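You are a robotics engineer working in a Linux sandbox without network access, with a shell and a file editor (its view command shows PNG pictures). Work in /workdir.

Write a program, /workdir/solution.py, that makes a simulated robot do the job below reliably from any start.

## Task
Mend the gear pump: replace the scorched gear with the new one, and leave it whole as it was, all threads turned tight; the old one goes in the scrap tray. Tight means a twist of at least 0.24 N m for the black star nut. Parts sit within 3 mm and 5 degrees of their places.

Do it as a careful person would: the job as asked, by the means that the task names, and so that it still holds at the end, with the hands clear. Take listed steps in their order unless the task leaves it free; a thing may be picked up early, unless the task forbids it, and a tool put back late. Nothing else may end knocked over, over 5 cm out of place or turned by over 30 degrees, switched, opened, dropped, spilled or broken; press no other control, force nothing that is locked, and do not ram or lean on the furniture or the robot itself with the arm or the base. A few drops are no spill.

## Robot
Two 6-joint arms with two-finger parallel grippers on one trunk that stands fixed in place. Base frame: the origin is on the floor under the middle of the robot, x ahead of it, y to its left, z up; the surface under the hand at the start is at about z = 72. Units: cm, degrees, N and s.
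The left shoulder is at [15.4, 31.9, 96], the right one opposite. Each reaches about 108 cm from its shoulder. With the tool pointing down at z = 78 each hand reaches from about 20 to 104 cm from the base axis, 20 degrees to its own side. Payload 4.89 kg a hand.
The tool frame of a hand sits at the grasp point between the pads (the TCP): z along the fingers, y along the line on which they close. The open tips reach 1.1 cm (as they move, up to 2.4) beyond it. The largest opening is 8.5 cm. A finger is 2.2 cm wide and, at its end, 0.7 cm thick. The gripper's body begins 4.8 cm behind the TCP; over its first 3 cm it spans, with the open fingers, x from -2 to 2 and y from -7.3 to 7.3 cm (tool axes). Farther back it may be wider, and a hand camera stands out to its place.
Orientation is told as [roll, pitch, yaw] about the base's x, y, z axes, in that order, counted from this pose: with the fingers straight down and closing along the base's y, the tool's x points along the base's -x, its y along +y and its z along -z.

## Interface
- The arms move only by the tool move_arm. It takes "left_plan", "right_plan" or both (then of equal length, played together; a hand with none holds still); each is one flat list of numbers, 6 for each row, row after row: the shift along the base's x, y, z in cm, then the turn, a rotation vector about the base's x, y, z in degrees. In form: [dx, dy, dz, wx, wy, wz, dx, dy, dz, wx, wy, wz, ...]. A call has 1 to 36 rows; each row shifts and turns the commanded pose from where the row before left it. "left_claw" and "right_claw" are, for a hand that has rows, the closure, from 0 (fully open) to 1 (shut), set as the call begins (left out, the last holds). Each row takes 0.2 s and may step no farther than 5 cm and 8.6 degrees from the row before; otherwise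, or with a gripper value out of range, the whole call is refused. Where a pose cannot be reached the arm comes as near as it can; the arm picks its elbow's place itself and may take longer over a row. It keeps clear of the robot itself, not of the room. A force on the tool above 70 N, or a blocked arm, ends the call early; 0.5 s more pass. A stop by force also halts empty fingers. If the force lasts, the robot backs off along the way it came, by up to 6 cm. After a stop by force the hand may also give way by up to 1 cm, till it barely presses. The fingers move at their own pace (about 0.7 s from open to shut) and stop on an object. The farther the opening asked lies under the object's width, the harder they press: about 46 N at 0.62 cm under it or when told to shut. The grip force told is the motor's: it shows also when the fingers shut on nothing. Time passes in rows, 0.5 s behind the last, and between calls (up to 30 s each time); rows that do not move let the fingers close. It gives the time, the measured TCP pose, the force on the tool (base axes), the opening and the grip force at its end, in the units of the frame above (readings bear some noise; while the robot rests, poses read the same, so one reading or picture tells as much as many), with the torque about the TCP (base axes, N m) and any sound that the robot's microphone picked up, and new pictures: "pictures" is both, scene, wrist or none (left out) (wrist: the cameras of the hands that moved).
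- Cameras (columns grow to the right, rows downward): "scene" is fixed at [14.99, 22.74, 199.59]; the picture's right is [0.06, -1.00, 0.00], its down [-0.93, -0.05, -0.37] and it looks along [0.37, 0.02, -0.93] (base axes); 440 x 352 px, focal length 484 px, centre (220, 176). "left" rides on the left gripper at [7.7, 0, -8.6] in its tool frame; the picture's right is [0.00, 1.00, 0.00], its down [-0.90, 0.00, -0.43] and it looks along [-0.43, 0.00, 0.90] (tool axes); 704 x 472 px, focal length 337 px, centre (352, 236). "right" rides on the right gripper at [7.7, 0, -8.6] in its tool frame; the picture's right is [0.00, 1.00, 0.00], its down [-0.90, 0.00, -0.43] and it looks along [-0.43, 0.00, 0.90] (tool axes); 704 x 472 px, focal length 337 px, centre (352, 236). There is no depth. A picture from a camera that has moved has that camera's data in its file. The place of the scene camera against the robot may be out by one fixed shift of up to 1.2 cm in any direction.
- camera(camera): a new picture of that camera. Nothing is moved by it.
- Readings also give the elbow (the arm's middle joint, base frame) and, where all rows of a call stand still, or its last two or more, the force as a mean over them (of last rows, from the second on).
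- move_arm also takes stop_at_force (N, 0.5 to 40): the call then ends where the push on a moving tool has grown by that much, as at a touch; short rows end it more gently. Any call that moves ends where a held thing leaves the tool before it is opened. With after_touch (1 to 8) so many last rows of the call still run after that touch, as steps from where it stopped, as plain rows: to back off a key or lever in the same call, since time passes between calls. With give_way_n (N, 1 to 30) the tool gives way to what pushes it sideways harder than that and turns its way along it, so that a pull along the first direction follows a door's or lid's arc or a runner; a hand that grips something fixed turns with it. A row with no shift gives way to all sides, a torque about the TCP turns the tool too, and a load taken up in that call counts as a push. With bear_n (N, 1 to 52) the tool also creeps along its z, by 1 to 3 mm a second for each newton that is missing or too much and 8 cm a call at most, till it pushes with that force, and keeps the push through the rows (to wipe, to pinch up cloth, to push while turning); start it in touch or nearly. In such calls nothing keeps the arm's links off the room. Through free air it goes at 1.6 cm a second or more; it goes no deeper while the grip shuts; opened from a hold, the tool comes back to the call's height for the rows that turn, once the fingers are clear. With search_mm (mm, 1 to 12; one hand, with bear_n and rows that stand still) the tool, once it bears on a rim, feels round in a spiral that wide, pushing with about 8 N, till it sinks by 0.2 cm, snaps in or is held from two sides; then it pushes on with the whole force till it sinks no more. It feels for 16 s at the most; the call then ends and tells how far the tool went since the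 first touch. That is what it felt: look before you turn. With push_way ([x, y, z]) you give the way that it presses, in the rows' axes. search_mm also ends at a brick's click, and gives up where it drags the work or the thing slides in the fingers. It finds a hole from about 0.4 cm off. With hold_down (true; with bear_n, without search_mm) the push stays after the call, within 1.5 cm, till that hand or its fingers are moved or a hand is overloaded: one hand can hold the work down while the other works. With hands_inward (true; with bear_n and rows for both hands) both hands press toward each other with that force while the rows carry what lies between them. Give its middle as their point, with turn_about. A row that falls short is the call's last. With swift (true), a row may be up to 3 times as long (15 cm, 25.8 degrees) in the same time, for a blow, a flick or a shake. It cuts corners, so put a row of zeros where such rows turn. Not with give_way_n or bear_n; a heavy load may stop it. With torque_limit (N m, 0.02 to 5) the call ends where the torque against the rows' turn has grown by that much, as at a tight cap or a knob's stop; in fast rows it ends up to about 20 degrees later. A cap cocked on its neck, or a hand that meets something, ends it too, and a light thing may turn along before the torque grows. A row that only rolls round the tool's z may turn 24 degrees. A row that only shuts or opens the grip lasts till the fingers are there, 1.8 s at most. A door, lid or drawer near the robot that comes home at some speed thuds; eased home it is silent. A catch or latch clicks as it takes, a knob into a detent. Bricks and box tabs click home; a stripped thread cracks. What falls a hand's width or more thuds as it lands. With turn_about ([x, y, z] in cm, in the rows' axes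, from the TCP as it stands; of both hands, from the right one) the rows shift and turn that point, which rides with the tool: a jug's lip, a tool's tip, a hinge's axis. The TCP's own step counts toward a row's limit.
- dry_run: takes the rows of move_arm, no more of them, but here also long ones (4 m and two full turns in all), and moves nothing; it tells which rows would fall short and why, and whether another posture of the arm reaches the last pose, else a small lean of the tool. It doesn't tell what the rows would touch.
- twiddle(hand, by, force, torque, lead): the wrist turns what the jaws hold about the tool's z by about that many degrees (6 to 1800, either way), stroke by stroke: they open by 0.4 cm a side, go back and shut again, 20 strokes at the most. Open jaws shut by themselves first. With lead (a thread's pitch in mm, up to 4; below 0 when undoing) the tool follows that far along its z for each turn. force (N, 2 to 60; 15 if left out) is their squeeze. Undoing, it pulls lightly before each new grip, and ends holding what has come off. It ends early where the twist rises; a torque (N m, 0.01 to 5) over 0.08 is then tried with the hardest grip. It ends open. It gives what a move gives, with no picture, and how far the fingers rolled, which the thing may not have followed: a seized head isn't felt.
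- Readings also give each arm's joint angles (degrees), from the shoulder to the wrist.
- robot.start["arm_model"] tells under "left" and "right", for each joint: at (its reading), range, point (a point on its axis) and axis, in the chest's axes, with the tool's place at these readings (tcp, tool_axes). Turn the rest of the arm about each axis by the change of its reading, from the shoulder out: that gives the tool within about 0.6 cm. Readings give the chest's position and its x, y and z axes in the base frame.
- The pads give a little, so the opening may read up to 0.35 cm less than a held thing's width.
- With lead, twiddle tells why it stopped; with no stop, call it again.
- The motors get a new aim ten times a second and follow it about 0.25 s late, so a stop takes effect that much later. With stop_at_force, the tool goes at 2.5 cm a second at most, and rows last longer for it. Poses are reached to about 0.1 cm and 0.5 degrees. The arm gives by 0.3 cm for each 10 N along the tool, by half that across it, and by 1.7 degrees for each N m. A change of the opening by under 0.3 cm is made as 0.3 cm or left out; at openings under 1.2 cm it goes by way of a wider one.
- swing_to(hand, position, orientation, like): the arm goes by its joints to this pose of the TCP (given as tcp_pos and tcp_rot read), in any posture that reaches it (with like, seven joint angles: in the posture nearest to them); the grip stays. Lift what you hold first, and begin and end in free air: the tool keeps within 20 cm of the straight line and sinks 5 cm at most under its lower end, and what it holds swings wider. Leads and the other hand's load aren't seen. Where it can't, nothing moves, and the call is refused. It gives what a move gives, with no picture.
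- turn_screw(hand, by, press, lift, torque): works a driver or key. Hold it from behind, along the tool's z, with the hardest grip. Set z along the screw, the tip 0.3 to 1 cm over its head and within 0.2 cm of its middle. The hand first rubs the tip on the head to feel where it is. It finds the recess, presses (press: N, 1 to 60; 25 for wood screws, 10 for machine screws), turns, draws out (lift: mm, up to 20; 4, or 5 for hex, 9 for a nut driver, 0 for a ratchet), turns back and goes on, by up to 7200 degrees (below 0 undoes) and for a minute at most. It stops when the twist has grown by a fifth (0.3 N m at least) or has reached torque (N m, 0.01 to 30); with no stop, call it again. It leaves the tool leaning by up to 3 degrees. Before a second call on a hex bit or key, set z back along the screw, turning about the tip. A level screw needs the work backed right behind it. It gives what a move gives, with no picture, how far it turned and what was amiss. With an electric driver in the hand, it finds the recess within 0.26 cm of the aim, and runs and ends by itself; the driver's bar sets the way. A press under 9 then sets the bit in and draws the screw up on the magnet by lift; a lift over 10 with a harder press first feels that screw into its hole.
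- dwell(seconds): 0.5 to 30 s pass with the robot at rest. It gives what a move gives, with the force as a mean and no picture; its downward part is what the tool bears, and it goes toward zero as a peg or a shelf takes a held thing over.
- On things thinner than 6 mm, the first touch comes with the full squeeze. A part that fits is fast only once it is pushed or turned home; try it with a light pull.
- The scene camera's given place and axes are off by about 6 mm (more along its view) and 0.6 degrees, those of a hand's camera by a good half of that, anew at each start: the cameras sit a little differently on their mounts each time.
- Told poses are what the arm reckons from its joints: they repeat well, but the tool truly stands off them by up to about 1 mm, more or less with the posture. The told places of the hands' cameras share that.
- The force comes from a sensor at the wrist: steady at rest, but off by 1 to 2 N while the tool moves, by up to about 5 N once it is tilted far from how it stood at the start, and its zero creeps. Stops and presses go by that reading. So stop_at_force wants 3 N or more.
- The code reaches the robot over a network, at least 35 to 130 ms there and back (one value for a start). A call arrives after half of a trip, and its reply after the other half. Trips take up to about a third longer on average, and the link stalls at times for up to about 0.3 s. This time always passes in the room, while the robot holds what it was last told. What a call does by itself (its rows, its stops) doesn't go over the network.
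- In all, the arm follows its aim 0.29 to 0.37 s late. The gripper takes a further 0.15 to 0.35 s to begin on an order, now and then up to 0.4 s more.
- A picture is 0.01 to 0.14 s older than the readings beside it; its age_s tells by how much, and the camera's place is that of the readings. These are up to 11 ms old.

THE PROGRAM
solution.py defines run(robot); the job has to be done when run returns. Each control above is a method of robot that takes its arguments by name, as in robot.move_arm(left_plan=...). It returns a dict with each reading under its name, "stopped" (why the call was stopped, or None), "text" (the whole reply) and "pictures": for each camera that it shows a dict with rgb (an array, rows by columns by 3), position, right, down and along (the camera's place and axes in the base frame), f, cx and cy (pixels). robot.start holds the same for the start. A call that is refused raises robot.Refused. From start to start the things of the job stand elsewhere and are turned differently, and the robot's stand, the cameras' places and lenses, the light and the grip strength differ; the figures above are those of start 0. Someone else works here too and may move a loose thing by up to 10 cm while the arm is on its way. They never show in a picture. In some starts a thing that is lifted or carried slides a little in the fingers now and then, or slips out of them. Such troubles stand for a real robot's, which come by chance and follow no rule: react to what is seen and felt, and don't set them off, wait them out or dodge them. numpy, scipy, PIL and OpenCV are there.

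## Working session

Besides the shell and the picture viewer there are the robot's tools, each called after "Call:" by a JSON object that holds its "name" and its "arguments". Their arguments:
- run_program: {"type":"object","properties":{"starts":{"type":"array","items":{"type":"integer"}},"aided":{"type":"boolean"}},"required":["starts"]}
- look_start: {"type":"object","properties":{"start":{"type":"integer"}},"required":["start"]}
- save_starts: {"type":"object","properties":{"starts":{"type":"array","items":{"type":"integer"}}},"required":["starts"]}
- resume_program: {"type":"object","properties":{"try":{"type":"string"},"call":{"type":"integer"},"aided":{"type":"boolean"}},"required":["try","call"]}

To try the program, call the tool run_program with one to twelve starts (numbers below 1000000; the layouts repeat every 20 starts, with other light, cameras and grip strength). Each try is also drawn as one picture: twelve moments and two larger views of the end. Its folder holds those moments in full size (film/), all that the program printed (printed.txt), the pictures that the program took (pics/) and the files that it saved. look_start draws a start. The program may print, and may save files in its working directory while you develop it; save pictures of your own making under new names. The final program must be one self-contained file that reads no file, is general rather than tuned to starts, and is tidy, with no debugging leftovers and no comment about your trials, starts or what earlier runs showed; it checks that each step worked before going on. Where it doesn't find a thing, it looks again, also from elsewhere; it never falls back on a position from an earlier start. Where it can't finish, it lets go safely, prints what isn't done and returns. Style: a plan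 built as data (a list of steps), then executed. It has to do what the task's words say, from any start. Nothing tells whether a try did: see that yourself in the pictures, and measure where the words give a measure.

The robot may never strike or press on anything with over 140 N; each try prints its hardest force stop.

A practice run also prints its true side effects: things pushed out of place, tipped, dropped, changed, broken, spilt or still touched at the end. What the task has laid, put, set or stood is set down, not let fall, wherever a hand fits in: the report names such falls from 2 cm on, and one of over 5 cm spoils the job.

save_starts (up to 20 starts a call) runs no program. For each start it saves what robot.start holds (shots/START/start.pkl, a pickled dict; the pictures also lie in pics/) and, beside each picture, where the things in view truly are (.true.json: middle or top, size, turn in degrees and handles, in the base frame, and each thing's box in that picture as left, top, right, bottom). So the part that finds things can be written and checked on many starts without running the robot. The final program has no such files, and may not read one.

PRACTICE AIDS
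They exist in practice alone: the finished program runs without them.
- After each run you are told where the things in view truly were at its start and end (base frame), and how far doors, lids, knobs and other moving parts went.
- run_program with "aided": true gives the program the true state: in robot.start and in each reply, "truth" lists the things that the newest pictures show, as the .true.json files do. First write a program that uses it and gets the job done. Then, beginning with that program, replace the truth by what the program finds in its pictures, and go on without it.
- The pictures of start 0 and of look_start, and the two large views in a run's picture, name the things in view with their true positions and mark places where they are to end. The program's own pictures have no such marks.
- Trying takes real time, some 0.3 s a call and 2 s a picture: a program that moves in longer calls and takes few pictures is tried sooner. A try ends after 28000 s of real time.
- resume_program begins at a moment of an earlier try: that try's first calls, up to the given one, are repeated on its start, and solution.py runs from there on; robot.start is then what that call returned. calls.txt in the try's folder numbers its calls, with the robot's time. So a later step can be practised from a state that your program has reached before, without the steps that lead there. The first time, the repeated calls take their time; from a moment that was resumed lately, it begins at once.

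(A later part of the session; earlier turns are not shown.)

```bash
cd /workdir && cat src/p4_job.py dev/tail.py dev/build.py
```

```text
# ---------------------------------------------------------------- the job

BENCH_Z = 72.0  # about; the pictures of the pump give the exact height
GOOD = 0.6  # agreement from which a thing counts as seen
BLUE, RED, WOOD = (215, 22, 0.28), (0, 14, 0.4), (30, 16, 0.16)
CLEAR_Z = 12.3  # height above the bench at which a load passes over everything on the pump
PITCH = 0.125  # of the studs' thread
SEATED_TWIST, TIGHT_TWIST = 0.25, 0.5
REST = (40, -42, 112)  # of the right hand
LOOKOUTS = [(38, 22, 112), (38, 2, 112), (38, 42, 112), (52, 22, 112), (30, 12, 108)]
CALIBRATION_VIEWS = [((0, 0, 20), (0, 0, 0)), ((0, 3, 16), (0, 25, 0)), ((0, -2, 16), (0, -15, 0)),
                     ((0, 0, 16), (0, 0, 90)), ((0, 0, 16), (0, 0, -90))]
PROBES = [(0, 0), (0, 0), *[(r * np.cos(a), r * np.sin(a)) for r, count in ((0.11, 6), (0.22, 10))
                            for a in np.linspace(0, 2 * np.pi, count, endpoint=False)]]


@dataclass
class Part:
    """A thing that is handled."""
    name: str
    shape: Shape
    size: tuple  # half its length, half its width, its height
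    width: float  # between the pads
    opening: float  # of the jaws around it
    grasp: float  # height of the TCP above its foot
    seat: np.ndarray = None  # its pose on the pump
    entry: float = 0.0  # height above the seat at which it first meets the pump
    place: np.ndarray = None  # its pose when last seen

    @property
    def flat(self):
        return self.shape.period == 180


class Job:
    def __init__(self, robot):
        self.robot = robot
        self.arm = Arm(robot, "left")
        self.mount = np.zeros(6)
        self.bench_z = BENCH_Z
        self.pump = self.tray = self.holder = self.bench = None
        self.held = self.grip = None  # the part in the hand and its pose there
        self.parts = {part.name: part for part in (
            Part("first nut", NUT, (1.7, 1.7, 2.1), 3.25, 4.6, 3.1, upright(-STUD_X, 0, NUT_Z), 1.3),
            Part("second nut", NUT, (1.7, 1.7, 2.1), 3.25, 4.6, 3.1, upright(STUD_X, 0, NUT_Z), 1.3),
            Part("cover", COVER, (5.8, 2.6, 2.6), 5.2, 7.4, 2.6, upright(0, 0, COVER_Z), STUD_Z - COVER_Z),
            Part("wear plate", PLATE, (6.0, 2.9, 0.8), 5.8, 7.4, 2.15, upright(0, 0, PLATE_Z), STUD_Z - PLATE_Z),
            Part("scorched gear", GEAR, (1.9, 1.9, 5.0), 1.2, 3.5, 5.2),
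            Part("new gear", GEAR, (1.9, 1.9, 5.0), 1.2, 3.5, 5.2, entry=PLATE_Z - GEAR_Z))}

    # ---- looking

    def look(self):
        picture = self.robot.camera(camera="left")["pictures"]["left"]
        return View(picture, self.mount, self.arm.hand, self.arm.gap)

    def spot_by_colour(self, view, shape, colour, z, radius):
        """The best match of a shape standing on the bench, among the patches of its colour at a height."""
        fits = [locate(view, shape, upright(x, y, self.bench_z), radius, cell=0.2)
                for x, y, _ in patches(view, colour, self.bench_z + z) if np.hypot(x, y) < 110]
        return max(fits, key=lambda fit: fit[1], default=(None, 0.0))

    def clear_right_arm(self):
        right = Arm(self.robot, "right")
        right.go((*right.place[:2], max(right.place[2], REST[2] - 6)))
        right.go(REST, (0, 0, 0))

    def find_pump(self):
        for place in LOOKOUTS:
            self.arm.go(place, (0, 10, 0), gap=Arm.WIDEST)
            self.pump, score = self.spot_by_colour(self.look(), WHOLE_PUMP, BLUE, 0.8, 7)
            if score > 0.5:
                return
        raise Trouble("the pump is not to be seen")

    def measure_pump(self):
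        """See the pump from several sides, and fit its pose together with the camera's mount."""
        views = []
        for shift, turn in CALIBRATION_VIEWS:
            self.arm.go(moved(self.pump, shift), turn)
            views.append(self.look())
            if len(views) == 1:
                self.pump, _ = locate(views[0], WHOLE_PUMP, self.pump, 2.5, 10)

        def layout(x):
            for view in views:
                view.set_mount(x[:6])
            return [(view, WHOLE_PUMP, upright(*x[6:]), ()) for view in views]

        x = refine(layout, [0] * 6 + [*self.pump[:3, 3], turn_of(self.pump)[2]],
                   [0.3] * 3 + [0.35] * 3 + [1, 1, 1, 3], (16, 12, 8, 6, 4, 3, 2, 1.5, 1.5))
        if min(view.agreement(shape, where)[0] for view, shape, where, _ in layout(x)) < GOOD:
            raise Trouble("the views of the pump do not agree")
        self.mount, self.pump, self.bench_z = x[:6], upright(*x[6:]), x[8]
        for part in self.parts.values():
            if part.seat is not None:
                part.place = self.pump @ part.seat

    def survey(self):
        """Map the bare bench around the pump, and find the tray and the holder."""
        views, tray, holder = [], (None, GOOD - 0.1), (None, GOOD)
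        for shift, pitch in [((-4, 14, 34), 15), ((-4, -14, 34), 15), ((2, 0, 36), 25)]:
            self.travel(self.pump[:3, 3] + shift, (0, pitch, 0), gap=Arm.WIDEST)
            views.append(self.look())
            tray = max(tray, self.spot_by_colour(views[-1], TRAY, RED, 2.0, 4), key=lambda fit: fit[1])
            holder = max(holder, self.spot_by_colour(views[-1], HOLDER, WOOD, 1.8, 3), key=lambda fit: fit[1])
        self.bench = Bench(self.pump[:3, 3], views)
        if tray[0] is None or holder[0] is None:
            raise Trouble("the tray or the gear's holder is not to be seen")
        self.tray, self.holder = tray[0], holder[0]
        if self.parts["new gear"].place is None:
            self.parts["new gear"].place = self.holder @ upright(0, 0, 1.0)

    def inspect_gears(self):
        """Tell which gear in the open pump is the scorched one."""
        for turn in [(0, 0, 0), (0, 15, 0), (0, 0, -90)]:
            self.travel(moved(self.pump, (0, 0, 16)), turn)
            view = self.look()
            seats = [upright(side * SHAFT_X, 0, GEAR_Z) for side in SIDES]
            fits = [locate(view, GEAR, self.pump @ seat, 0.3) for seat in seats]
            brown = [redness(view, where) for where, _ in fits]
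            if min(score for _, score in fits) > GOOD and abs(brown[0] - brown[1]) > 0.06:
                scorched = int(np.argmax(brown))
                self.parts["scorched gear"].place = fits[scorched][0]
                self.parts["new gear"].seat = seats[scorched]
                return
        raise Trouble("the scorched gear cannot be told from the other")

    def inspect_pocket(self):
        """See that the pocket is empty, and how the new gear has to be turned to mesh with the other."""
        gear = self.parts["new gear"]
        x = gear.seat[0, 3]
        for turn in [(0, 0, -90), (0, 0, 0), (0, 15, 0)]:
            self.travel(moved(self.pump, (0, 0, 16)), turn)
            view = self.look()
            other, score = locate(view, GEAR, self.pump @ upright(-x, 0, GEAR_Z), 0.3)
            if score > GOOD and view.agreement(OPEN_PUMP, self.pump)[0] > GOOD:
                gear.seat = upright(x, 0, GEAR_Z, GEAR.period / 2 - turn_of(np.linalg.inv(self.pump) @ other)[2])
                return
        raise Trouble("the drive gear is not to be seen")

    def find(self, part):
        """Hover over a part with open jaws and see where exactly it is."""
        for _ in range(3):
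            place, turn = self.grasp_pose(part)
            self.travel(place + (0, 0, 6), turn, gap=part.opening)
            found, score = locate(self.look(), part.shape, part.place, 2.0, 15 if part.flat else 180)
            if score > GOOD:
                part.place = found
                return
            self.hunt(part)
        raise Trouble(f"the {part.name} is not to be seen")

    def hunt(self, part):
        raise Trouble(f"the {part.name} is not to be seen")

    # ---- handling

    def travel(self, place, turn, gap=None):
        """Go to a pose by way of a height at which hand and load clear everything."""
        clear = self.bench_z + CLEAR_Z + (-self.grip[2, 3] if self.held else 2.7)
        if np.linalg.norm(self.arm.place[:2] - place[:2]) > 0.5 or abs(turn[2] - self.arm.turn[2]) > 5:
            if self.arm.place[2] < clear:
                self.arm.go((*self.arm.place[:2], clear), step=2.0)
            self.arm.go((*place[:2], max(clear, place[2])), turn, step=3.0, gap=gap)
        self.arm.go(place, turn, step=2.5, gap=gap)

    def usual_yaw(self, part):
        return 0.0 if part.shape is NUT else wrap(turn_of(self.pump)[2] + 90, 180) - 90

    def grasp_pose(self, part):
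        yaw = self.usual_yaw(part)
        if part.flat:
            yaw += wrap(turn_of(part.place)[2] - yaw, 180)
        return moved(part.place, (0, 0, part.grasp)), np.array([0, 0, yaw])

    def hand_pose(self, goal, yaw):
        """Place and turn of the hand that put the held part at a goal, with the yaw nearest to the one given."""
        period = self.held.shape.period
        hand = goal @ np.linalg.inv(self.grip)
        spin = wrap(yaw - turn_of(hand)[2])
        if self.held.shape is not NUT:
            spin = period * round(spin / period)
        hand = goal @ upright(0, 0, 0, spin) @ np.linalg.inv(self.grip)
        turn = turn_of(hand)
        turn[2] = yaw + wrap(turn[2] - yaw)
        return hand[:3, 3], turn

    def pick(self, part):
        self.find(part)
        place, turn = self.grasp_pose(part)
        self.arm.land(place + (0, 0, 3), turn)
        if self.arm.lower(place[2], 6, step=0.3):
            raise Trouble(f"the fingers met something on their way to the {part.name}")
        found, score = locate(self.look(), part.shape, part.place, 0.6, 4 if part.flat else 8)
        if score < GOOD or np.linalg.norm(found[:2, 3] - place[:2]) > 0.3:
            raise Trouble(f"the {part.name} is not between the fingers")
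        x, _, z = moved(np.linalg.inv(self.arm.hand), found[:3, 3])
        self.held, self.grip = part, upright(x, 0, z, 0 if part.flat else turn_of(found)[2] - turn[2])
        self.arm.set_gap(0)
        self.check_held()

    def check_held(self):
        if abs(self.arm.gap - self.held.width) > 0.4:
            raise Trouble(f"the {self.held.name} is not in the hand")

    def check_grip(self):
        """See how the part sits in the hand now."""
        self.check_held()
        grip, score = locate_in_hand(self.look(), self.held.shape, self.grip)
        if score < GOOD - 0.1:
            raise Trouble(f"the {self.held.name} is not to be seen in the hand")
        self.grip = grip

    def lift(self):
        """Draw the held part straight off what it sits on."""
        off = self.bench_z + STUD_Z + 0.3 - (self.arm.hand @ self.grip)[2, 3]
        if off > 0 and self.arm.move(self.arm.place + (0, 0, min(off, 4.6)), step=0.5, stop_at_force=20):
            raise Trouble(f"the {self.held.name} does not come away")
        self.check_held()

    def release(self):
        part = self.held
        part.place = self.arm.hand @ self.grip
        self.held = None
        self.arm.set_gap(part.opening)
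        self.arm.rise(6, step=1.5)

    def free_spot(self, part):
        """The nearest pose on the bare bench that the arm reaches and that leaves room for the hand."""
        yaw = self.usual_yaw(part)
        needed = patch(-part.size[0] - 1.5, part.size[0] + 1.5, part.opening / 2 + 2.5)
        room = np.vstack([needed, patch(-10, 3, 7.5)])
        others = [other for other in self.parts.values() if other is not part and other.place is not None]
        shifts = [(x, y) for x in range(-30, 31, 2) for y in range(-30, 31, 2)]
        for x, y in sorted(shifts, key=lambda shift: np.hypot(*shift)):
            spot = upright(self.pump[0, 3] + x, self.pump[1, 3] + y, self.bench_z, yaw)
            if not self.bench.is_bare(moved(spot, room)):
                continue
            if any((np.abs(moved(np.linalg.inv(other.place) @ spot, needed)[:, :2]) < np.add(other.size[:2], 1.5))
                   .all(axis=1).any() for other in others):
                continue
            if all(self.arm.reaches(moved(spot, (dx, 0, part.grasp - 1)), yaw) for dx in (0, -2)):
                return spot
        raise Trouble(f"there is no room to put the {part.name} down")

    def set_down(self, goal):
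        """Carry the held part to a pose, lower it till it touches, and let go."""
        part = self.held
        place, turn = self.hand_pose(goal, self.usual_yaw(part))
        self.travel(place + (0, 0, 4), turn)
        self.check_grip()
        place, turn = self.hand_pose(goal, turn[2])
        self.arm.go(place + (0, 0, 4), turn)
        touched = self.arm.lower(place[2] + 0.8, 5, step=0.5) or self.arm.lower(place[2] - 0.8, 4, step=0.15)
        self.check_held()
        if not touched or self.arm.place[2] > place[2] + 0.7:
            raise Trouble(f"the {part.name} did not come to rest where it should")
        self.release()
        found, score = locate(self.look(), part.shape, goal, 1.5, 10 if part.flat else 180)
        if score < GOOD:
            raise Trouble(f"the {part.name} is not where it was put")
        part.place = found

    def insert(self, yaw, rest=0.0):
        """Lower the held part onto the pump till it is at most rest above its seat, trying round if it catches."""
        part = self.held
        seat = self.pump @ part.seat
        place, turn = self.hand_pose(seat, yaw)
        self.travel(place + (0, 0, part.entry + 1.0), turn)
        for x, y in PROBES:
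            self.check_grip()
            place, turn = self.hand_pose(upright(x, y, 0) @ seat, turn[2])
            self.arm.land(place + (0, 0, part.entry + 0.5), turn)
            self.arm.lower(place[2] + rest - 0.45, 5)
            self.check_held()
            if self.arm.read("tcp_pos")[2] - place[2] < rest + 0.2:
                return
            self.arm.go((*self.arm.place[:2], place[2] + part.entry + 0.5), step=0.5)
        raise Trouble(f"the {part.name} does not go in")

    # ---- the nuts

    def regrip(self, nut, rise, yaw):
        """Take the nut on its stud afresh, with the wrist wound to a yaw."""
        self.arm.set_gap(nut.opening)
        self.arm.roll(yaw, angle=22.0)
        self.arm.land(moved(self.pump @ nut.seat, (0, 0, nut.grasp + rise)), (0, 0, yaw))
        self.arm.set_gap(0)
        self.check_held()

    def nut_rise(self, nut):
        """Open the jaws and see how far the nut stands above its seat."""
        self.arm.set_gap(nut.opening)
        view, seat = self.look(), self.pump @ nut.seat
        found, score = locate(view, NUT, seat @ upright(0, 0, 0.4), 1.0)
        if score < GOOD - 0.1:
            raise Trouble(f"the {nut.name} is not on its stud")
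        eye = view.camera[:3, 3]
        ray = moved(found, (0, 0, 2.1)) - eye
        return eye[2] + ray[2] * ((seat[:2, 3] - eye[:2]) @ ray[:2]) / (ray[:2] @ ray[:2]) - 2.1 - seat[2, 3]

    def caught(self):
        """Whether the thread holds the nut in the hand against a light pull."""
        before = self.arm.read("ft_force")[2]
        self.arm.move(self.arm.place + (0, 0, 0.3), step=0.15)
        if min(before, 0) - self.arm.read("ft_force")[2] < 3 and self.arm.read("ft_force")[2] > -4:
            return False
        self.arm.move(self.arm.place - (0, 0, 0.3), step=0.15)
        return True

    def unscrew(self, nut):
        low, high = self.arm.yaw_range
        rise = nut.place[2, 3] - (self.pump @ nut.seat)[2, 3]
        for stroke in range(14):
            self.regrip(nut, rise, low)
            if self.arm.roll(high, PITCH, angle=22.0):
                raise Trouble(f"the {nut.name} does not turn")
            rise += PITCH * (high - low) / 360
            if rise > 0.6 and not self.caught():
                self.arm.rise(1.2, step=0.4)
                self.grip[:3, :3], self.grip[:2, 3] = np.eye(3), 0
                self.arm.roll(0)
                return
            if stroke % 2:
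                rise = self.nut_rise(nut)
        raise Trouble(f"the {nut.name} does not come off")

    def screw_down(self, nut):
        low, high = self.arm.yaw_range
        rise = 1.0
        for _ in range(14):
            if rise > 0.6:
                self.arm.move(self.arm.place - (0, 0, 0.1))
            stopped = self.arm.roll(low, PITCH, angle=20.0 if rise > 0.25 else 10.0, torque_limit=SEATED_TWIST)
            rise = self.nut_rise(nut)
            if stopped and rise < 0.15:
                return
            self.regrip(nut, max(rise, 0), high)
        raise Trouble(f"the {nut.name} does not go down")

    # ---- the steps

    def take_off(self, name):
        """Take a part off the pump and put it aside."""
        part = self.parts[name]
        spot = self.free_spot(part)
        self.pick(part)
        if part.shape is NUT:
            self.unscrew(part)
        self.lift()
        self.set_down(spot)

    def scrap(self, name):
        self.pick(self.parts[name])
        self.lift()
        self.set_down(self.tray @ upright(0, 0, 0.4))

    def put_on(self, name):
        """Fetch a part and fit it to the pump."""
        part = self.parts[name]
        self.pick(part)
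        self.lift()
        if part.shape is NUT:
            self.travel(moved(self.pump @ part.seat, (0, 0, part.grasp + 3.1)), (0, 0, 0))
            self.arm.roll(self.arm.yaw_range[1])
            self.insert(self.arm.turn[2], rest=0.8)
            self.screw_down(part)
        else:
            self.insert(self.usual_yaw(part))
        self.release()
        part.place = self.pump @ part.seat
        found, score = locate(self.look(), part.shape, part.place, 0.6, 6 if part.flat else 180)
        if score < GOOD or np.linalg.norm(found[:2, 3] - part.place[:2, 3]) > 0.25:
            raise Trouble(f"the {name} does not sit in its place")

    def tighten(self, name):
        nut = self.parts[name]
        self.pick(nut)
        confirmed = 0
        for _ in range(6):
            self.regrip(nut, 0, 70)
            if self.arm.roll(-38, angle=3.0, torque_limit=TIGHT_TWIST):
                confirmed += 1
            if confirmed == 2:
                self.release()
                return
        raise Trouble(f"the {name} does not get tight")

    def withdraw(self):
        self.travel(self.pump[:3, 3] + (-3, 0, 24), (0, 0, 0), gap=Arm.WIDEST)
        if self.look().agreement(WHOLE_PUMP, self.pump)[0] < GOOD - 0.1:
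            raise Trouble("the pump does not look whole")


PLAN = [
    ("move the right arm out of the way", Job.clear_right_arm),
    ("find the pump", Job.find_pump),
    ("measure the pump", Job.measure_pump),
    ("survey the bench", Job.survey),
    ("take off the first nut", Job.take_off, "first nut"),
    ("take off the second nut", Job.take_off, "second nut"),
    ("take off the cover", Job.take_off, "cover"),
    ("take off the wear plate", Job.take_off, "wear plate"),
    ("inspect the gears", Job.inspect_gears),
    ("put the scorched gear in the scrap tray", Job.scrap, "scorched gear"),
    ("inspect the empty pocket", Job.inspect_pocket),
    ("fit the new gear", Job.put_on, "new gear"),
    ("fit the wear plate", Job.put_on, "wear plate"),
    ("fit the cover", Job.put_on, "cover"),
    ("screw on the second nut", Job.put_on, "second nut"),
    ("screw on the first nut", Job.put_on, "first nut"),
    ("tighten the second nut", Job.tighten, "second nut"),
    ("tighten the first nut", Job.tighten, "first nut"),
    ("withdraw and check the pump", Job.withdraw),
]


def run(robot):
    job = Job(robot)
    for number, (words, action, *arguments) in enumerate(PLAN):
        try:
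            action(job, *arguments)
        except Trouble as trouble:
            print(f"Could not {words}: {trouble}.")
            print("Not done: " + "; ".join(step[0] for step in PLAN[number:]) + ".")
            return
    print("The pump is mended.")


# ======== DEV TAIL (not part of the final program) ========
import pickle as _pk, functools as _ft, time as _tm
np.set_printoptions(suppress=True, precision=2, linewidth=250)
_log=open("log.txt","w",buffering=1); _S=dict(n=0,calls=0,depth=0,truth=[],job=None,prev={})
def _L(*a): print(" "*_S["depth"],*a,file=_log)
def _f(v):
    if isinstance(v,Part): return v.name
    if isinstance(v,Shape): return [k for k,x in globals().items() if x is v][0]
    if isinstance(v,np.ndarray) and v.shape==(4,4): return f"<{v[:3,3]} {turn_of(v).round(1)}>"
    if isinstance(v,(tuple,list)): return "("+", ".join(_f(x) for x in v)+")"
    if isinstance(v,(float,np.floating)): return f"{v:.2f}"
    if isinstance(v,(Job,View)): return ""
    return str(v)[:90]
def _trace(fn,enter):
    @_ft.wraps(fn)
    def w(*a,**k):
        head=fn.__name__+"("+" ".join(_f(x) for x in a if not callable(x) or isinstance(x,Shape))+")"
        if enter: _L(">",head)
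        _S["depth"]+=1; t=_tm.process_time()
        try: r=fn(*a,**k)
        except Exception as e: _S["depth"]-=1; _L("!!",fn.__name__,repr(e)[:200]); raise
        _S["depth"]-=1
        if r is not None or not enter: _L("=",head if not enter else fn.__name__,"->",_f(r),f"[{_tm.process_time()-t:.1f}s]" if _tm.process_time()-t>2 else "")
        return r
    return w
for _n,_v in list(vars(Job).items()):
    if callable(_v) and _n not in("__init__","look","usual_yaw","grasp_pose","hand_pose","check_held","travel") and not _n.startswith(("is_","obst","clearance")): setattr(Job,_n,_trace(_v,True))
PLAN=[(s[0],getattr(Job,s[1].__name__),*s[2:]) for s in PLAN]
for _n in [n for n in ("locate","locate_in_hand","redness","locate_lying") if n in globals()]: globals()[_n]=_trace(globals()[_n],False)
_NAMES={"first nut":"black star nut","second nut":"black star nut","cover":"gear pump cover","wear plate":"bronze wear plate"}
def _held(r):
    j=_S["job"]
    if not(j and j.held and r.get("truth") and "left_tcp_pos" in r): return ""
    H=pose(r["left_tcp_pos"],r["left_tcp_rot"]); c=[t for t in r["truth"] if t["name"]==_NAMES.get(j.held.name,j.held.name) and "centre" in t]
    if not c: return "HELD unseen"
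    t=min(c,key=lambda t:np.linalg.norm(t["centre"]-H[:3,3]))
    return f"HELD {moved(np.linalg.inv(H),t['centre'])} yaw {t['yaw']} tilt {t['tilt']}"
class _Robot:
    def __init__(s,r): s.r=r; s.start=r.start; s.Refused=r.Refused
    def __getattr__(s,name):
        def call(**k):
            r=getattr(s.r,name)(**k); _S["calls"]+=1
            if name=="camera":
                _S["n"]+=1; j=_S["job"]; p=dict(r["pictures"][k["camera"]]); p.update(truth=r.get("truth"),tcp=j.arm.read("tcp_pos"),rot=j.arm.read("tcp_rot"),gap=j.arm.gap,mount=j.mount,pump=j.pump,grip=j.grip,held=j.held and j.held.name)
                _pk.dump(p,open(f"v{_S['n']:03d}.pkl","wb")); _L(f"PIC v{_S['n']:03d} #{_S['calls']}")
                for t in r.get("truth") or []:
                    if "centre" in t and t["name"] in("wooden gear holder","scrap tray","gear pump leaflet"):
                        o=_S["prev"].get(t["name"]); _S["prev"][t["name"]]=t["centre"]
                        if o and np.linalg.norm(np.subtract(o,t["centre"]))>.3: _L("MOVED",t["name"],o,t["centre"])
            elif name!="dry_run":
                side="right" if "right_plan" in k else "left"
                extra=[l[:160] for l in r["text"].split("\n") if not l.startswith(("left_","right_","chest","time_s","left joints","right joints"))]
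                o=" ".join(f"{a[:6]}={_f(v)}" for a,v in k.items() if not a.endswith("plan"))
                _L(f"#{_S['calls']} t{r['time_s']:.0f} {name if name!='move_arm' else ''}{o} p{np.array(r[side+'_tcp_pos'])} r{np.array(r[side+'_tcp_rot'])} F{np.array(r[side+'_ft_force'])} Tz{r[side+'_torque'][2]} g{r[side+'_finger_gap']}/{r[side+'_grip_force']}",_held(r),*extra)
            return r
        return call
_init=Job.__init__
def _init2(s,r): _S["job"]=s; _init(s,r)
Job.__init__=_init2
_run=run
def run(robot):
    try: _run(_Robot(robot))
    finally:
        j=_S["job"]; _L("END mount",j.mount,"pump",_f(j.pump)); _pk.dump((j.bench.bare,j.bench.corner) if j.bench else None,open("bench.pk","wb"))
import sys,glob
s="".join(open(f).read() for f in sorted(glob.glob('/workdir/src/p*.py'),key=lambda f:f.replace('_','!')))
if 'final' not in sys.argv: s+=open('/workdir/dev/tail.py').read()
for f in sys.argv[1:]:
    if f.endswith('.py'): s+=open(f).read()
open('/workdir/solution.py','w').write(s); compile(s,'solution.py','exec'); print(len(s.split('\n')),'lines')
```

```bash
cd /workdir && cat dev/vt.py && ls runs/015_start27 | head -50 && head -c 9000 runs/015_start27/log.txt
```

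```text
import sys,pickle,glob,time
import numpy as np
np.set_printoptions(suppress=True, precision=3, linewidth=200)
for f in ('p1_shapes','p1b_parts','p2_vision'):
    try: exec(open(f'/workdir/src/{f}.py').read())
    except FileNotFoundError: pass
from PIL import Image, ImageDraw
def load(f,mount=np.zeros(6)):
    p=pickle.load(open(glob.glob(f)[0],'rb'))
    tool=pose(p['tcp'],p['rot'])
    v=View(p,mount,tool,float(p['gap'])); v.truth=p.get('truth'); v.name=glob.glob(f)[0]
    return v
def tru(v,name,near=None):
    c=[t for t in v.truth if t['name']==name and 'centre' in t]
    if not c: return None
    if near is not None: c.sort(key=lambda t:np.linalg.norm(np.subtract(t['centre'][:2],near[:2])))
    t=c[0]; return upright(t['centre'][0],t['centre'][1],t['foot_top_z'][0],t['yaw'])
def overlay(v,items,scale=3,crop=None,pad=25):
    im=Image.fromarray(np.clip(255*(v.rgb/255)**.8,0,255).astype(np.uint8)).resize((v.rgb.shape[1]*scale,v.rgb.shape[0]*scale),Image.BICUBIC)
    d=ImageDraw.Draw(im); allp=[]
    for it in items:
        shape,where=it[:2]; others=it[2] if len(it)>2 else ()
        P=moved(where,shape.points); s=v.sees(P,[*others,(shape.solids,where)]); px=(v.project(P)+.5)*scale; allp.append(px[s])
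        for (x,y),k in zip(px,s):
            if k: d.ellipse([x-1,y-1,x+1,y+1],fill=(0,255,0))
    if crop is None:
        a=np.vstack(allp)
        if len(a): crop=(*(a.min(0)-pad),*(a.max(0)+pad))
    else: crop=[c*scale for c in crop]
    if crop is not None: im=im.crop([int(c) for c in crop])
    ImageDraw.Draw(im).text((3,3),v.name[-36:],fill=(255,255,0))
    return im
def sheet(ims,out,cols=3,cell=(560,460)):
    W=Image.new('RGB',(cell[0]*cols,cell[1]*((len(ims)+cols-1)//cols)))
    for i,im in enumerate(ims):
        s=min(cell[0]/im.width,cell[1]/im.height); W.paste(im.resize((int(im.width*s),int(im.height*s)),Image.LANCZOS),((i%cols)*cell[0],(i//cols)*cell[1]))
    W.save('/workdir/view/'+out)
def ortho(v,where,z,hx,hy,ppc=100):
    gx,gy=np.meshgrid(np.arange(-hx*ppc,hx*ppc+1)/ppc,np.arange(-hy*ppc,hy*ppc+1)/ppc)
    px=v.project(moved(where,np.dstack([gx,gy,np.full_like(gx,z)]))).astype(np.float32)
    im=Image.fromarray(np.clip(255*(np.maximum(cv2.remap(v.rgb,px[...,0],px[...,1],cv2.INTER_CUBIC),0)/255)**.8,0,255).astype(np.uint8)); d=ImageDraw.Draw(im)
    for x in np.arange(-int(hx),int(hx)+.1,1):
        for y in np.arange(-int(hy),int(hy)+.1,1):
            u,w=(x+hx)*ppc,(y+hy)*ppc; d.ellipse([u-1.5,w-1.5,u+1.5,w+1.5],fill=(255,0,0) if x or y else (0,255,0))
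    return im
bench.pk
calls.txt
film
film.png
log.txt
pics
printed.txt
solution.py
v001.pkl
v002.pkl
v003.pkl
v004.pkl
v005.pkl
v006.pkl
v007.pkl
v008.pkl
v009.pkl
v010.pkl
v011.pkl
v012.pkl
v013.pkl
v014.pkl
v015.pkl
v016.pkl
v017.pkl
v018.pkl
v019.pkl
v020.pkl
v021.pkl
v022.pkl
v023.pkl
v024.pkl
v025.pkl
v026.pkl
v027.pkl
 > clear_right_arm()
  #1 t2  p[ 46.53   9.13 107.4 ] r[ 0.1 -0.1  0. ] F[-0.1 -0.1 -0.1] Tz-0.01 g8.52/0.0 
  #2 t5  p[ 40.01 -42.   111.99] r[ 0.1 -0.1  0. ] F[0.4 0.2 0.1] Tz-0.01 g8.52/0.0 
 > find_pump()
  #3 t8 left_c=0.00 p[ 38.01  22.02 112.04] r[ 0.3 10.   0. ] F[ 0.7  0.2 -0.1] Tz0.0 g8.52/0.0 
  PIC v001 #4
  > spot_by_colour(  WHOLE_PUMP (215, 22, 0.28) 0.80 7)
   = locate( WHOLE_PUMP <[ 33.77 -17.51  72.  ] [0. 0. 0.]> 7) -> (<[ 37.63 -11.31  72.  ] [  0.   0. -90.]>, 0.23) 
   = locate( WHOLE_PUMP <[ 44.43 -17.61  72.  ] [0. 0. 0.]> 7) -> (<[ 46.83 -17.75  72.  ] [ 0.   0.  93.2]>, 0.37) 
   = locate( WHOLE_PUMP <[43.07 19.38 72.  ] [0. 0. 0.]> 7) -> (<[44.7  24.79 72.  ] [  0.   0. -90.]>, 0.76) 
   = locate( WHOLE_PUMP <[ 57.15 -17.11  72.  ] [0. 0. 0.]> 7) -> (<[ 51.4  -19.46  72.  ] [ 0.  0. 89.]>, 0.31) 
   = locate( WHOLE_PUMP <[ 52.7  -18.17  72.  ] [0. 0. 0.]> 7) -> (<[ 46.84 -17.77  72.  ] [ 0.   0.  93.2]>, 0.37) 
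   = locate( WHOLE_PUMP <[ 66.78 -35.15  72.  ] [0. 0. 0.]> 7) -> (<[ 67.03 -35.09  72.  ] [ 0.   0.  89.7]>, 0.16) 
   = locate( WHOLE_PUMP <[41.83 30.57 72.  ] [0. 0. 0.]> 7) -> (<[44.7  24.79 72.  ] [  0.   0. -90.]>, 0.77) 
   = locate( WHOLE_PUMP <[68.61 22.79 72.  ] [0. 0. 0.]> 7) -> (<[67.8  26.83 72.  ] [ 0.  0. 87.]>, 0.44) 
  = spot_by_colour -> (<[44.7  24.79 72.  ] [  0.   0. -90.]>, 0.77) [11.6s]
 > measure_pump()
  #5 t22  p[44.76 24.79 92.04] r[-0.2  0.2 -0.2] F[ 0.1 -0.4  0.1] Tz0.03 g8.52/0.1 
  PIC v002 #6
  = locate( WHOLE_PUMP <[44.7  24.79 72.  ] [  0.   0. -90.]> 2.50 10) -> (<[44.68 25.   72.  ] [  0.    0.  -89.5]>, 0.73) 
  #7 t24  p[47.78 25.   88.05] r[ 0.2 25.  -0.1] F[1.1 0.7 0.6] Tz0.05 g8.52/0.1 
  PIC v003 #8
  #9 t26  p[42.78 24.94 88.03] r[  0.  -14.9  -0.1] F[-0.2 -0.6  0.8] Tz0.03 g8.52/0.0 
  PIC v004 #10
  #11 t30  p[44.76 24.92 88.02] r[ 0.   0.1 90. ] F[-0.4 -0.2  0.5] Tz0.01 g8.52/0.0 
  PIC v005 #12
  #13 t35  p[44.68 24.89 88.03] r[ -0.3   0.  -89.9] F[ 0.3 -0.2  0.8] Tz0.0 g8.52/0.1 
  PIC v006 #14
 > survey()
  #15 t40 left_c=0.00 p[ 40.46  38.99 105.94] r[ 0. 15.  0.] F[ 1.8  0.  -0.1] Tz-0.02 g8.52/0.1 
  #16 t41 left_c=0.00 p[ 40.46  38.98 105.93] r[ 0.  15.  -0.1] F[ 1.5  0.2 -0.2] Tz-0.02 g8.52/0.1 
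  PIC v007 #17
  > spot_by_colour(  TRAY (0, 14, 0.40) 2.00 4)
   = locate( TRAY <[55.13 47.4  71.93] [0. 0. 0.]> 4) -> (<[54.07 46.97 71.93] [  0.    0.  -90.2]>, 0.71) 
  = spot_by_colour -> (<[54.07 46.97 71.93] [  0.    0.  -90.2]>, 0.71) 
  > spot_by_colour(  HOLDER (30, 16, 0.16) 1.80 3)
   = locate( HOLDER <[44.17 -1.12 71.93] [0. 0. 0.]> 3) -> (<[41.77 -3.88 71.93] [ 0.   0.  -0.2]>, 0.34) 
   = locate( HOLDER <[54.09 11.58 71.93] [0. 0. 0.]> 3) -> (<[54.58 10.96 71.93] [ 0.   0.  11.9]>, 0.97) 
   = locate( HOLDER <[16.53  8.3  71.93] [0. 0. 0.]> 3) -> (<[19.62  8.38 71.93] [  0.    0.  -32.1]>, 0.38) 
   = locate( HOLDER <[43.61 24.84 71.93] [0. 0. 0.]> 3) -> (<[46.01 25.59 71.93] [0.  0.  0.1]>, 0.66) 
   = locate( HOLDER <[70.47 45.61 71.93] [0. 0. 0.]> 3) -> (<[69.4  45.91 71.93] [  0.    0.  -19.8]>, 0.56) 
   = locate( HOLDER <[22.59 33.75 71.93] [0. 0. 0.]> 3) -> (<[21.49 32.39 71.93] [ 0.  0. -0.]>, 0.53) 
   = locate( HOLDER <[70.8  23.4  71.93] [0. 0. 0.]> 3) -> (<[69.7  23.41 71.93] [  0.    0.  -22.7]>, 0.69) 
  = spot_by_colour -> (<[54.58 10.96 71.93] [ 0.   0.  11.9]>, 0.97) 
  #18 t44 left_c=0.00 p[ 40.43  10.95 105.99] r[ 0.1 15.  -0.1] F[0.4 0.4 0. ] Tz-0.01 g8.52/0.0 
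  #19 t45 left_c=0.00 p[ 40.44  10.98 106.  ] r[ 0.  15.  -0.1] F[0.6 0.6 0. ] Tz0.0 g8.52/0.0 
  PIC v008 #20
  > spot_by_colour(  TRAY (0, 14, 0.40) 2.00 4)
   = locate( TRAY <[55.06 47.13 71.93] [0. 0. 0.]> 4) -> (<[53.99 46.93 71.93] [  0.   0. -90.]>, 0.62) 
  = spot_by_colour -> (<[53.99 46.93 71.93] [  0.   0. -90.]>, 0.62) 
  > spot_by_colour(  HOLDER (30, 16, 0.16) 1.80 3)
   = locate( HOLDER <[47.47 -2.27 71.93] [0. 0. 0.]> 3) -> (<[45.21 -5.04 71.93] [0. 0. 0.]>, 0.23) 
   = locate( HOLDER <[54.19 11.02 71.93] [0. 0. 0.]> 3) -> (<[54.54 10.91 71.93] [ 0.   0.  11.9]>, 0.98) 
   = locate( HOLDER <[ 15.96 -14.8   71.93] [0. 0. 0.]> 3) -> (<[ 12.93 -12.77  71.93] [0. 0. 0.]>, 0.62) 
   = locate( HOLDER <[43.63 24.8  71.93] [0. 0. 0.]> 3) -> (<[45.86 23.61 71.93] [ 0.   0.  -0.2]>, 0.54) 
   = locate( HOLDER <[22.43 16.36 71.93] [0. 0. 0.]> 3) -> (<[19.87 19.42 71.93] [0.  0.  0.8]>, 0.50) 
   = locate( HOLDER <[19.72  2.63 71.93] [0. 0. 0.]> 3) -> (<[21.47  1.77 71.93] [0.  0.  0.1]>, 0.53) 
   = locate( HOLDER <[ 53.17 -35.43  71.93] [0. 0. 0.]> 3) -> (<[ 53.22 -36.22  71.93] [0.  0.  0.5]>, 0.79) 
   = locate( HOLDER <[70.7  26.5  71.93] [0. 0. 0.]> 3) -> (<[70.76 26.32 71.93] [  0.    0.  -19.4]>, 0.58) 
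  = spot_by_colour -> (<[54.54 10.91 71.93] [ 0.   0.  11.9]>, 0.98) 
  #21 t48 left_c=0.00 p[ 46.41  24.96 107.94] r[-0.2 25.   0.1] F[ 0.6 -0.1 -0.8] Tz-0.03 g8.52/0.0 
  #22 t49 left_c=0.00 p[ 46.41  24.95 107.94] r[-0.1 25.   0.1] F[ 0.8 -0.3 -0.8] Tz-0.03 g8.52/0.0 
  PIC v009 #23
  > spot_by_colour(  TRAY (0, 14, 0.40) 2.00 4)
   = locate( TRAY <[53.67 49.49 71.93] [0. 0. 0.]> 4) -> (<[54.85 47.92 71.93] [  0.    0.  -89.9]>, 0.80) 
   = locate( TRAY <[58.57 40.66 71.93] [0. 0. 0.]> 4) -> (<[56.33 44.7  71.93] [ 0.   0.  -0.4]>, 0.60) 
  = spot_by_colour -> (<[54.85 47.92 71.93] [  0.    0.  -89.9]>, 0.80) 
  > spot_by_colour(  HOLDER (30, 16, 0.16) 1.80 3)
   = locate( HOLDER <[15.05 -7.66 71.93] [0. 0. 0.]> 3) -> (<[12.96 -4.85 71.93] [0.  0.  0.1]>, 0.48) 
   = locate( HOLDER <[42.82 -1.73 71.93] [0. 0. 0.]> 3) -> (<[45.61 -4.48 71.93] [ 0.   0.  -0.1]>, 0.24) 
   = locate( HOLDER <[54.41 12.34 71.93] [0. 0. 0.]> 3) -> (<[54.56 10.95 71.93] [ 0.   0.  11.9]>, 0.97) 
   = locate( HOLDER <[69.48 25.16 71.93] [0. 0. 0.]> 3) -> (<[69.54 25.18 71.93] [  0.    0.  -17.9]>, 0.60) 
   = locate( HOLDER <[68.98 44.63 71.93] [0. 0. 0.]> 3) -> (<[66.62 45.23 71.93] [  0.    0.  -26.8]>, 0.60) 
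   = locate( HOLDER <[41.62 21.71 71.93] [0. 0. 0.]> 3) -> (<[43.21 20.92 71.93] [ 0.   0.  -0.8]>, 0.55) 
   = locate( HOLDER <[41.6  27.31 71.93] [0. 0. 0.]> 3) -> (<[44.33 28.48 71.93] [0.  0.  0.3]>, 0.49) 
  = spot_by_colour -> (<[54.56 10.95 71.93] [ 0.   0.  11.9]>, 0.97) 
 > take_off( first nut)
  > free_spot( first nut)
  = free_spot -> <[44.45  9.02 71.93] [0. 0. 0.]> 
  > pick( first nut)
   > find( first nut)
    #26 t54 left_c=0.46 p[44.46 29.69 90.3 ] r[ 0.1  0.2 -0.3] F[ 0.4 -0.5  0.4] Tz0.0 g4.63/0.1 
    #27 t55 left_c=0.46 p[44.46 29.68 90.31] r[ 0.2  0.2 -0.3] F[ 0.5 -0.2  0.4] Tz-0.01 g4.63/0.0 
    PIC v010 #28
    = locate( NUT <[44.44 29.72 81.13] [  0.    0.  -89.9]> 2.00 180) -> (<[44.44 29.73 81.13] [   0.     0.  -102.8]>, 0.90) 
   #29 t56  p[44.44 29.67 87.56] r[ 0.2  0.2 -0.3] F[0.5 0.6 0.4] Tz-0.01 g4.63/0.0 
   #30 t57  p[44.42 29.67 87.27] r[ 0.2  0.3 -0.3] F[ 0.7 -1.   0.7] Tz0.0 g4.63/0.1 
   #31 t58  p[44.41 29.7  87.47] r[ 0.1 -0.3  0.2] F[ 0.4 -0.3  0. ] Tz-0.03 g4.63/0.0 
   #32 t59  p[44.45 29.67 87.16] r[ 0.1 -0.3  0.2] F[ 0.8 -0.3 -0.2] Tz-0.01 g4.63/0.1 
   #33 t60  p[44.43 29.78 87.57] r[-0.4 -0.2  0.2] F[ 0.  -0.2  0.7] Tz-0.03 g4.63/0.0 
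   #34 t61  p[44.42 29.8  87.27] r[-0.4 -0.2  0.2] F[ 0.3 -0.5  0.5] Tz-0.01 g4.63/0.1 
   #35 t64 stop_a=6 p[44.41 29.79 84.15] r[-0.4 -0.1  0.2] F[ 0.3 -0.9  0.4] Tz0.01 g4.63/0.0 
   PIC v011 #36
   = locate( NUT <[44.44 29.73 81.13] [   0.     0.  -102.8]> 0.60 8) -> (<[44.42 29.73 81.13] [   0.     0.  -102.6]>, 0.87) 
   #37 t66 left_c=1.00 p[44.42 29.73 84.19] r[-0.5 -0.2  0.2] F[ 0.  -2.6  1.4] Tz0.15 g3.29/35.4 HELD [ 0.07 -0.01 -1.89] yaw -90.0 tilt 0
  > unscrew( first nut)
   > regrip( first nut 0.00 -158.00)
    #38 t67 left_c=0.46 p[44.42 29.78 84.17] r[-0.5 -0.2  0.2] F[ 0.5 -0.8 -0.1] Tz-0.01 g4.6/0.0 HELD [ 0.07 -0.06 -1.87] yaw -90.0 tilt 0
    #39 t69  p[44.46 29.73 84.18] r[  -0.3   -0.2 -158.2] F[ 0.2 -0.8 -0.5] Tz-0.01 g4.6/0.0 HELD [-0.03  0.05 -1.88] yaw -90.0 tilt 0
    #40 t70  p[44.44 29.76 84.49] r[   0.     0.3 -158.2] F[ 0.4 -0.7  0.1] Tz-0.02 g4.6/0.0 HELD [-0.02  0.08 -2.19] yaw -90.0 tilt 0
    #41 t71  p[44.44 29.75 84.18] r[  -0.1    0.2 -158.2] F[ 0.4 -0.2  0.3] Tz-0.01 g4.56/0.1 HELD [-0.03  0.07 -1.88] yaw -90.0 tilt 0
    #42 t72  p[44.4  29.64 84.51] r[   0.     0.3 -158.2] F[ 1.1 -0.7 -0.6] Tz-0.01 g4.6/0.1 HELD [-0.1  -0.02 -2.21] yaw -90.0 tilt 0
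    #43 t73  p[44.44 29.63 84.27] r[   0.     0.2 -158.2] F[ 0.5 -0.6 -0.2] Tz-0.02 g4.56/0.0 HELD [-0.07 -0.04 -1.97] yaw -90.0 tilt 0
    #44 t74  p[44.45 29.79 84.49] r[   0.4    0.  -157.6] F[ 0.7 -0.7 -0.6] Tz-0.03 g4.6/0.0 HELD [-0.01  0.09 -2.19] yaw -90.0 tilt 0
    #45 t75  p[44.45 29.76 84.19] r[   0.4   -0.1 -157.6] F[-0.4 -0.8 -0.3] Tz0.01 g4.56/0.0 HELD [-0.03  0.06 -1.89] yaw -90.0 tilt 0
    #46 t77 left_c=1.00 p[44.48 29.71 84.2 ] r[   0.2   -0.4 -157.6] F[ 2.7 -3.2  0.4] Tz-0.12 g3.29/35.4 HELD [-0.03  0.01 -1.9 ] yaw -90.0 tilt 0
   #47 t80  p[44.48 29.73 84.31] r[  0.1  -0.4 161.8] F[ 1.9 -0.7 -3.2] Tz-0.04 g3.29/35.3 HELD [-0.04  0.02 -1.91] yaw -130.0 tilt 0
   > regrip( first nu
```

```bash
cd /workdir && cat runs/016_start27/log.txt | cut -c1-200 | head -70; cat dev/t4.py; cat dev/t7.py
```

```text
exec(open('/workdir/dev/vt.py').read())
SH={'nut':(NUT,'black star nut'),'cover':(COVER,'gear pump cover'),'plate':(PLATE,'bronze wear plate'),'old':(GEAR,'scorched gear'),'new':(GEAR,'new gear')}
rng=np.random.default_rng(0); ims=[]
for s in (1,2,3,4,8,16):
    x=np.load(f'view/mount{s}.npy'); out=[]
    for f in sorted(glob.glob(f'runs/013_start{s}/*.pkl')):
        n=f.split('/')[-1][3:-4]
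        if not n.endswith(('put','hover','around','done')): continue
        S,name=[v for k,v in SH.items() if n.startswith(k)][0]
        v=load(f,x[:6]); T=tru(v,name,v.hand[:3,3])
        if T is None: continue
        near=T@upright(*rng.uniform(-1,1,2),x[8]-72,rng.uniform(-10,10))
        t=time.time(); p,sc=locate(v,S,near,2.0,30); dt=time.time()-t
        e=p[:2,3]-T[:2,3]; ey=wrap(turn_of(p)[2]-turn_of(T)[2],S.period)
        out.append(f'{n}:{e[0]:+.2f},{e[1]:+.2f},{ey:+.0f} s{sc:.2f}'+(' !!!' if np.abs(e).max()>.13 else ''))
        if s==3 and n.endswith(('put','around')) : ims.append(overlay(v,[(S,p)]))
    print(s,' | '.join(out),dt)
sheet(ims,'m1.png',5,(340,380))
exec(open('/workdir/dev/vt.py').read())
m=np.array([ 0.01,-0.13,-0.16,0.1,0.14,-0.08])
for k in (1,7,8,9):
    v=load(f'runs/015_start27/v00{k}.pkl',m)
    for S,col,z,r in ((WHOLE_PUMP,(215,22,.28),.8,7),(HOLDER,(30,16,.16),1.8,3),(TRAY,(0,14,.4),2,4)):
        if S is WHOLE_PUMP and k>1: continue
        out=[]
        for x,y,_ in patches(v,col,72+z):
            p,sc=locate(v,S,upright(x,y,71.93),r,cell=.2); out.append(f'{p[0,3]:.1f},{p[1,3]:.1f}:{sc:.2f}'+(f"/g{locate(v,GEAR,p@upright(0,0,1),.3)[1]:.2f}" if S is HOLDER else ''))
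        print(k,' '.join(out))
c=upright(55,47,71.93,-90)
sheet([ortho(load(f'runs/015_start27/v00{k}.pkl',m),c,3,8,6.5,40) for k in (7,8)],'m1.png',2,(640,520))
```

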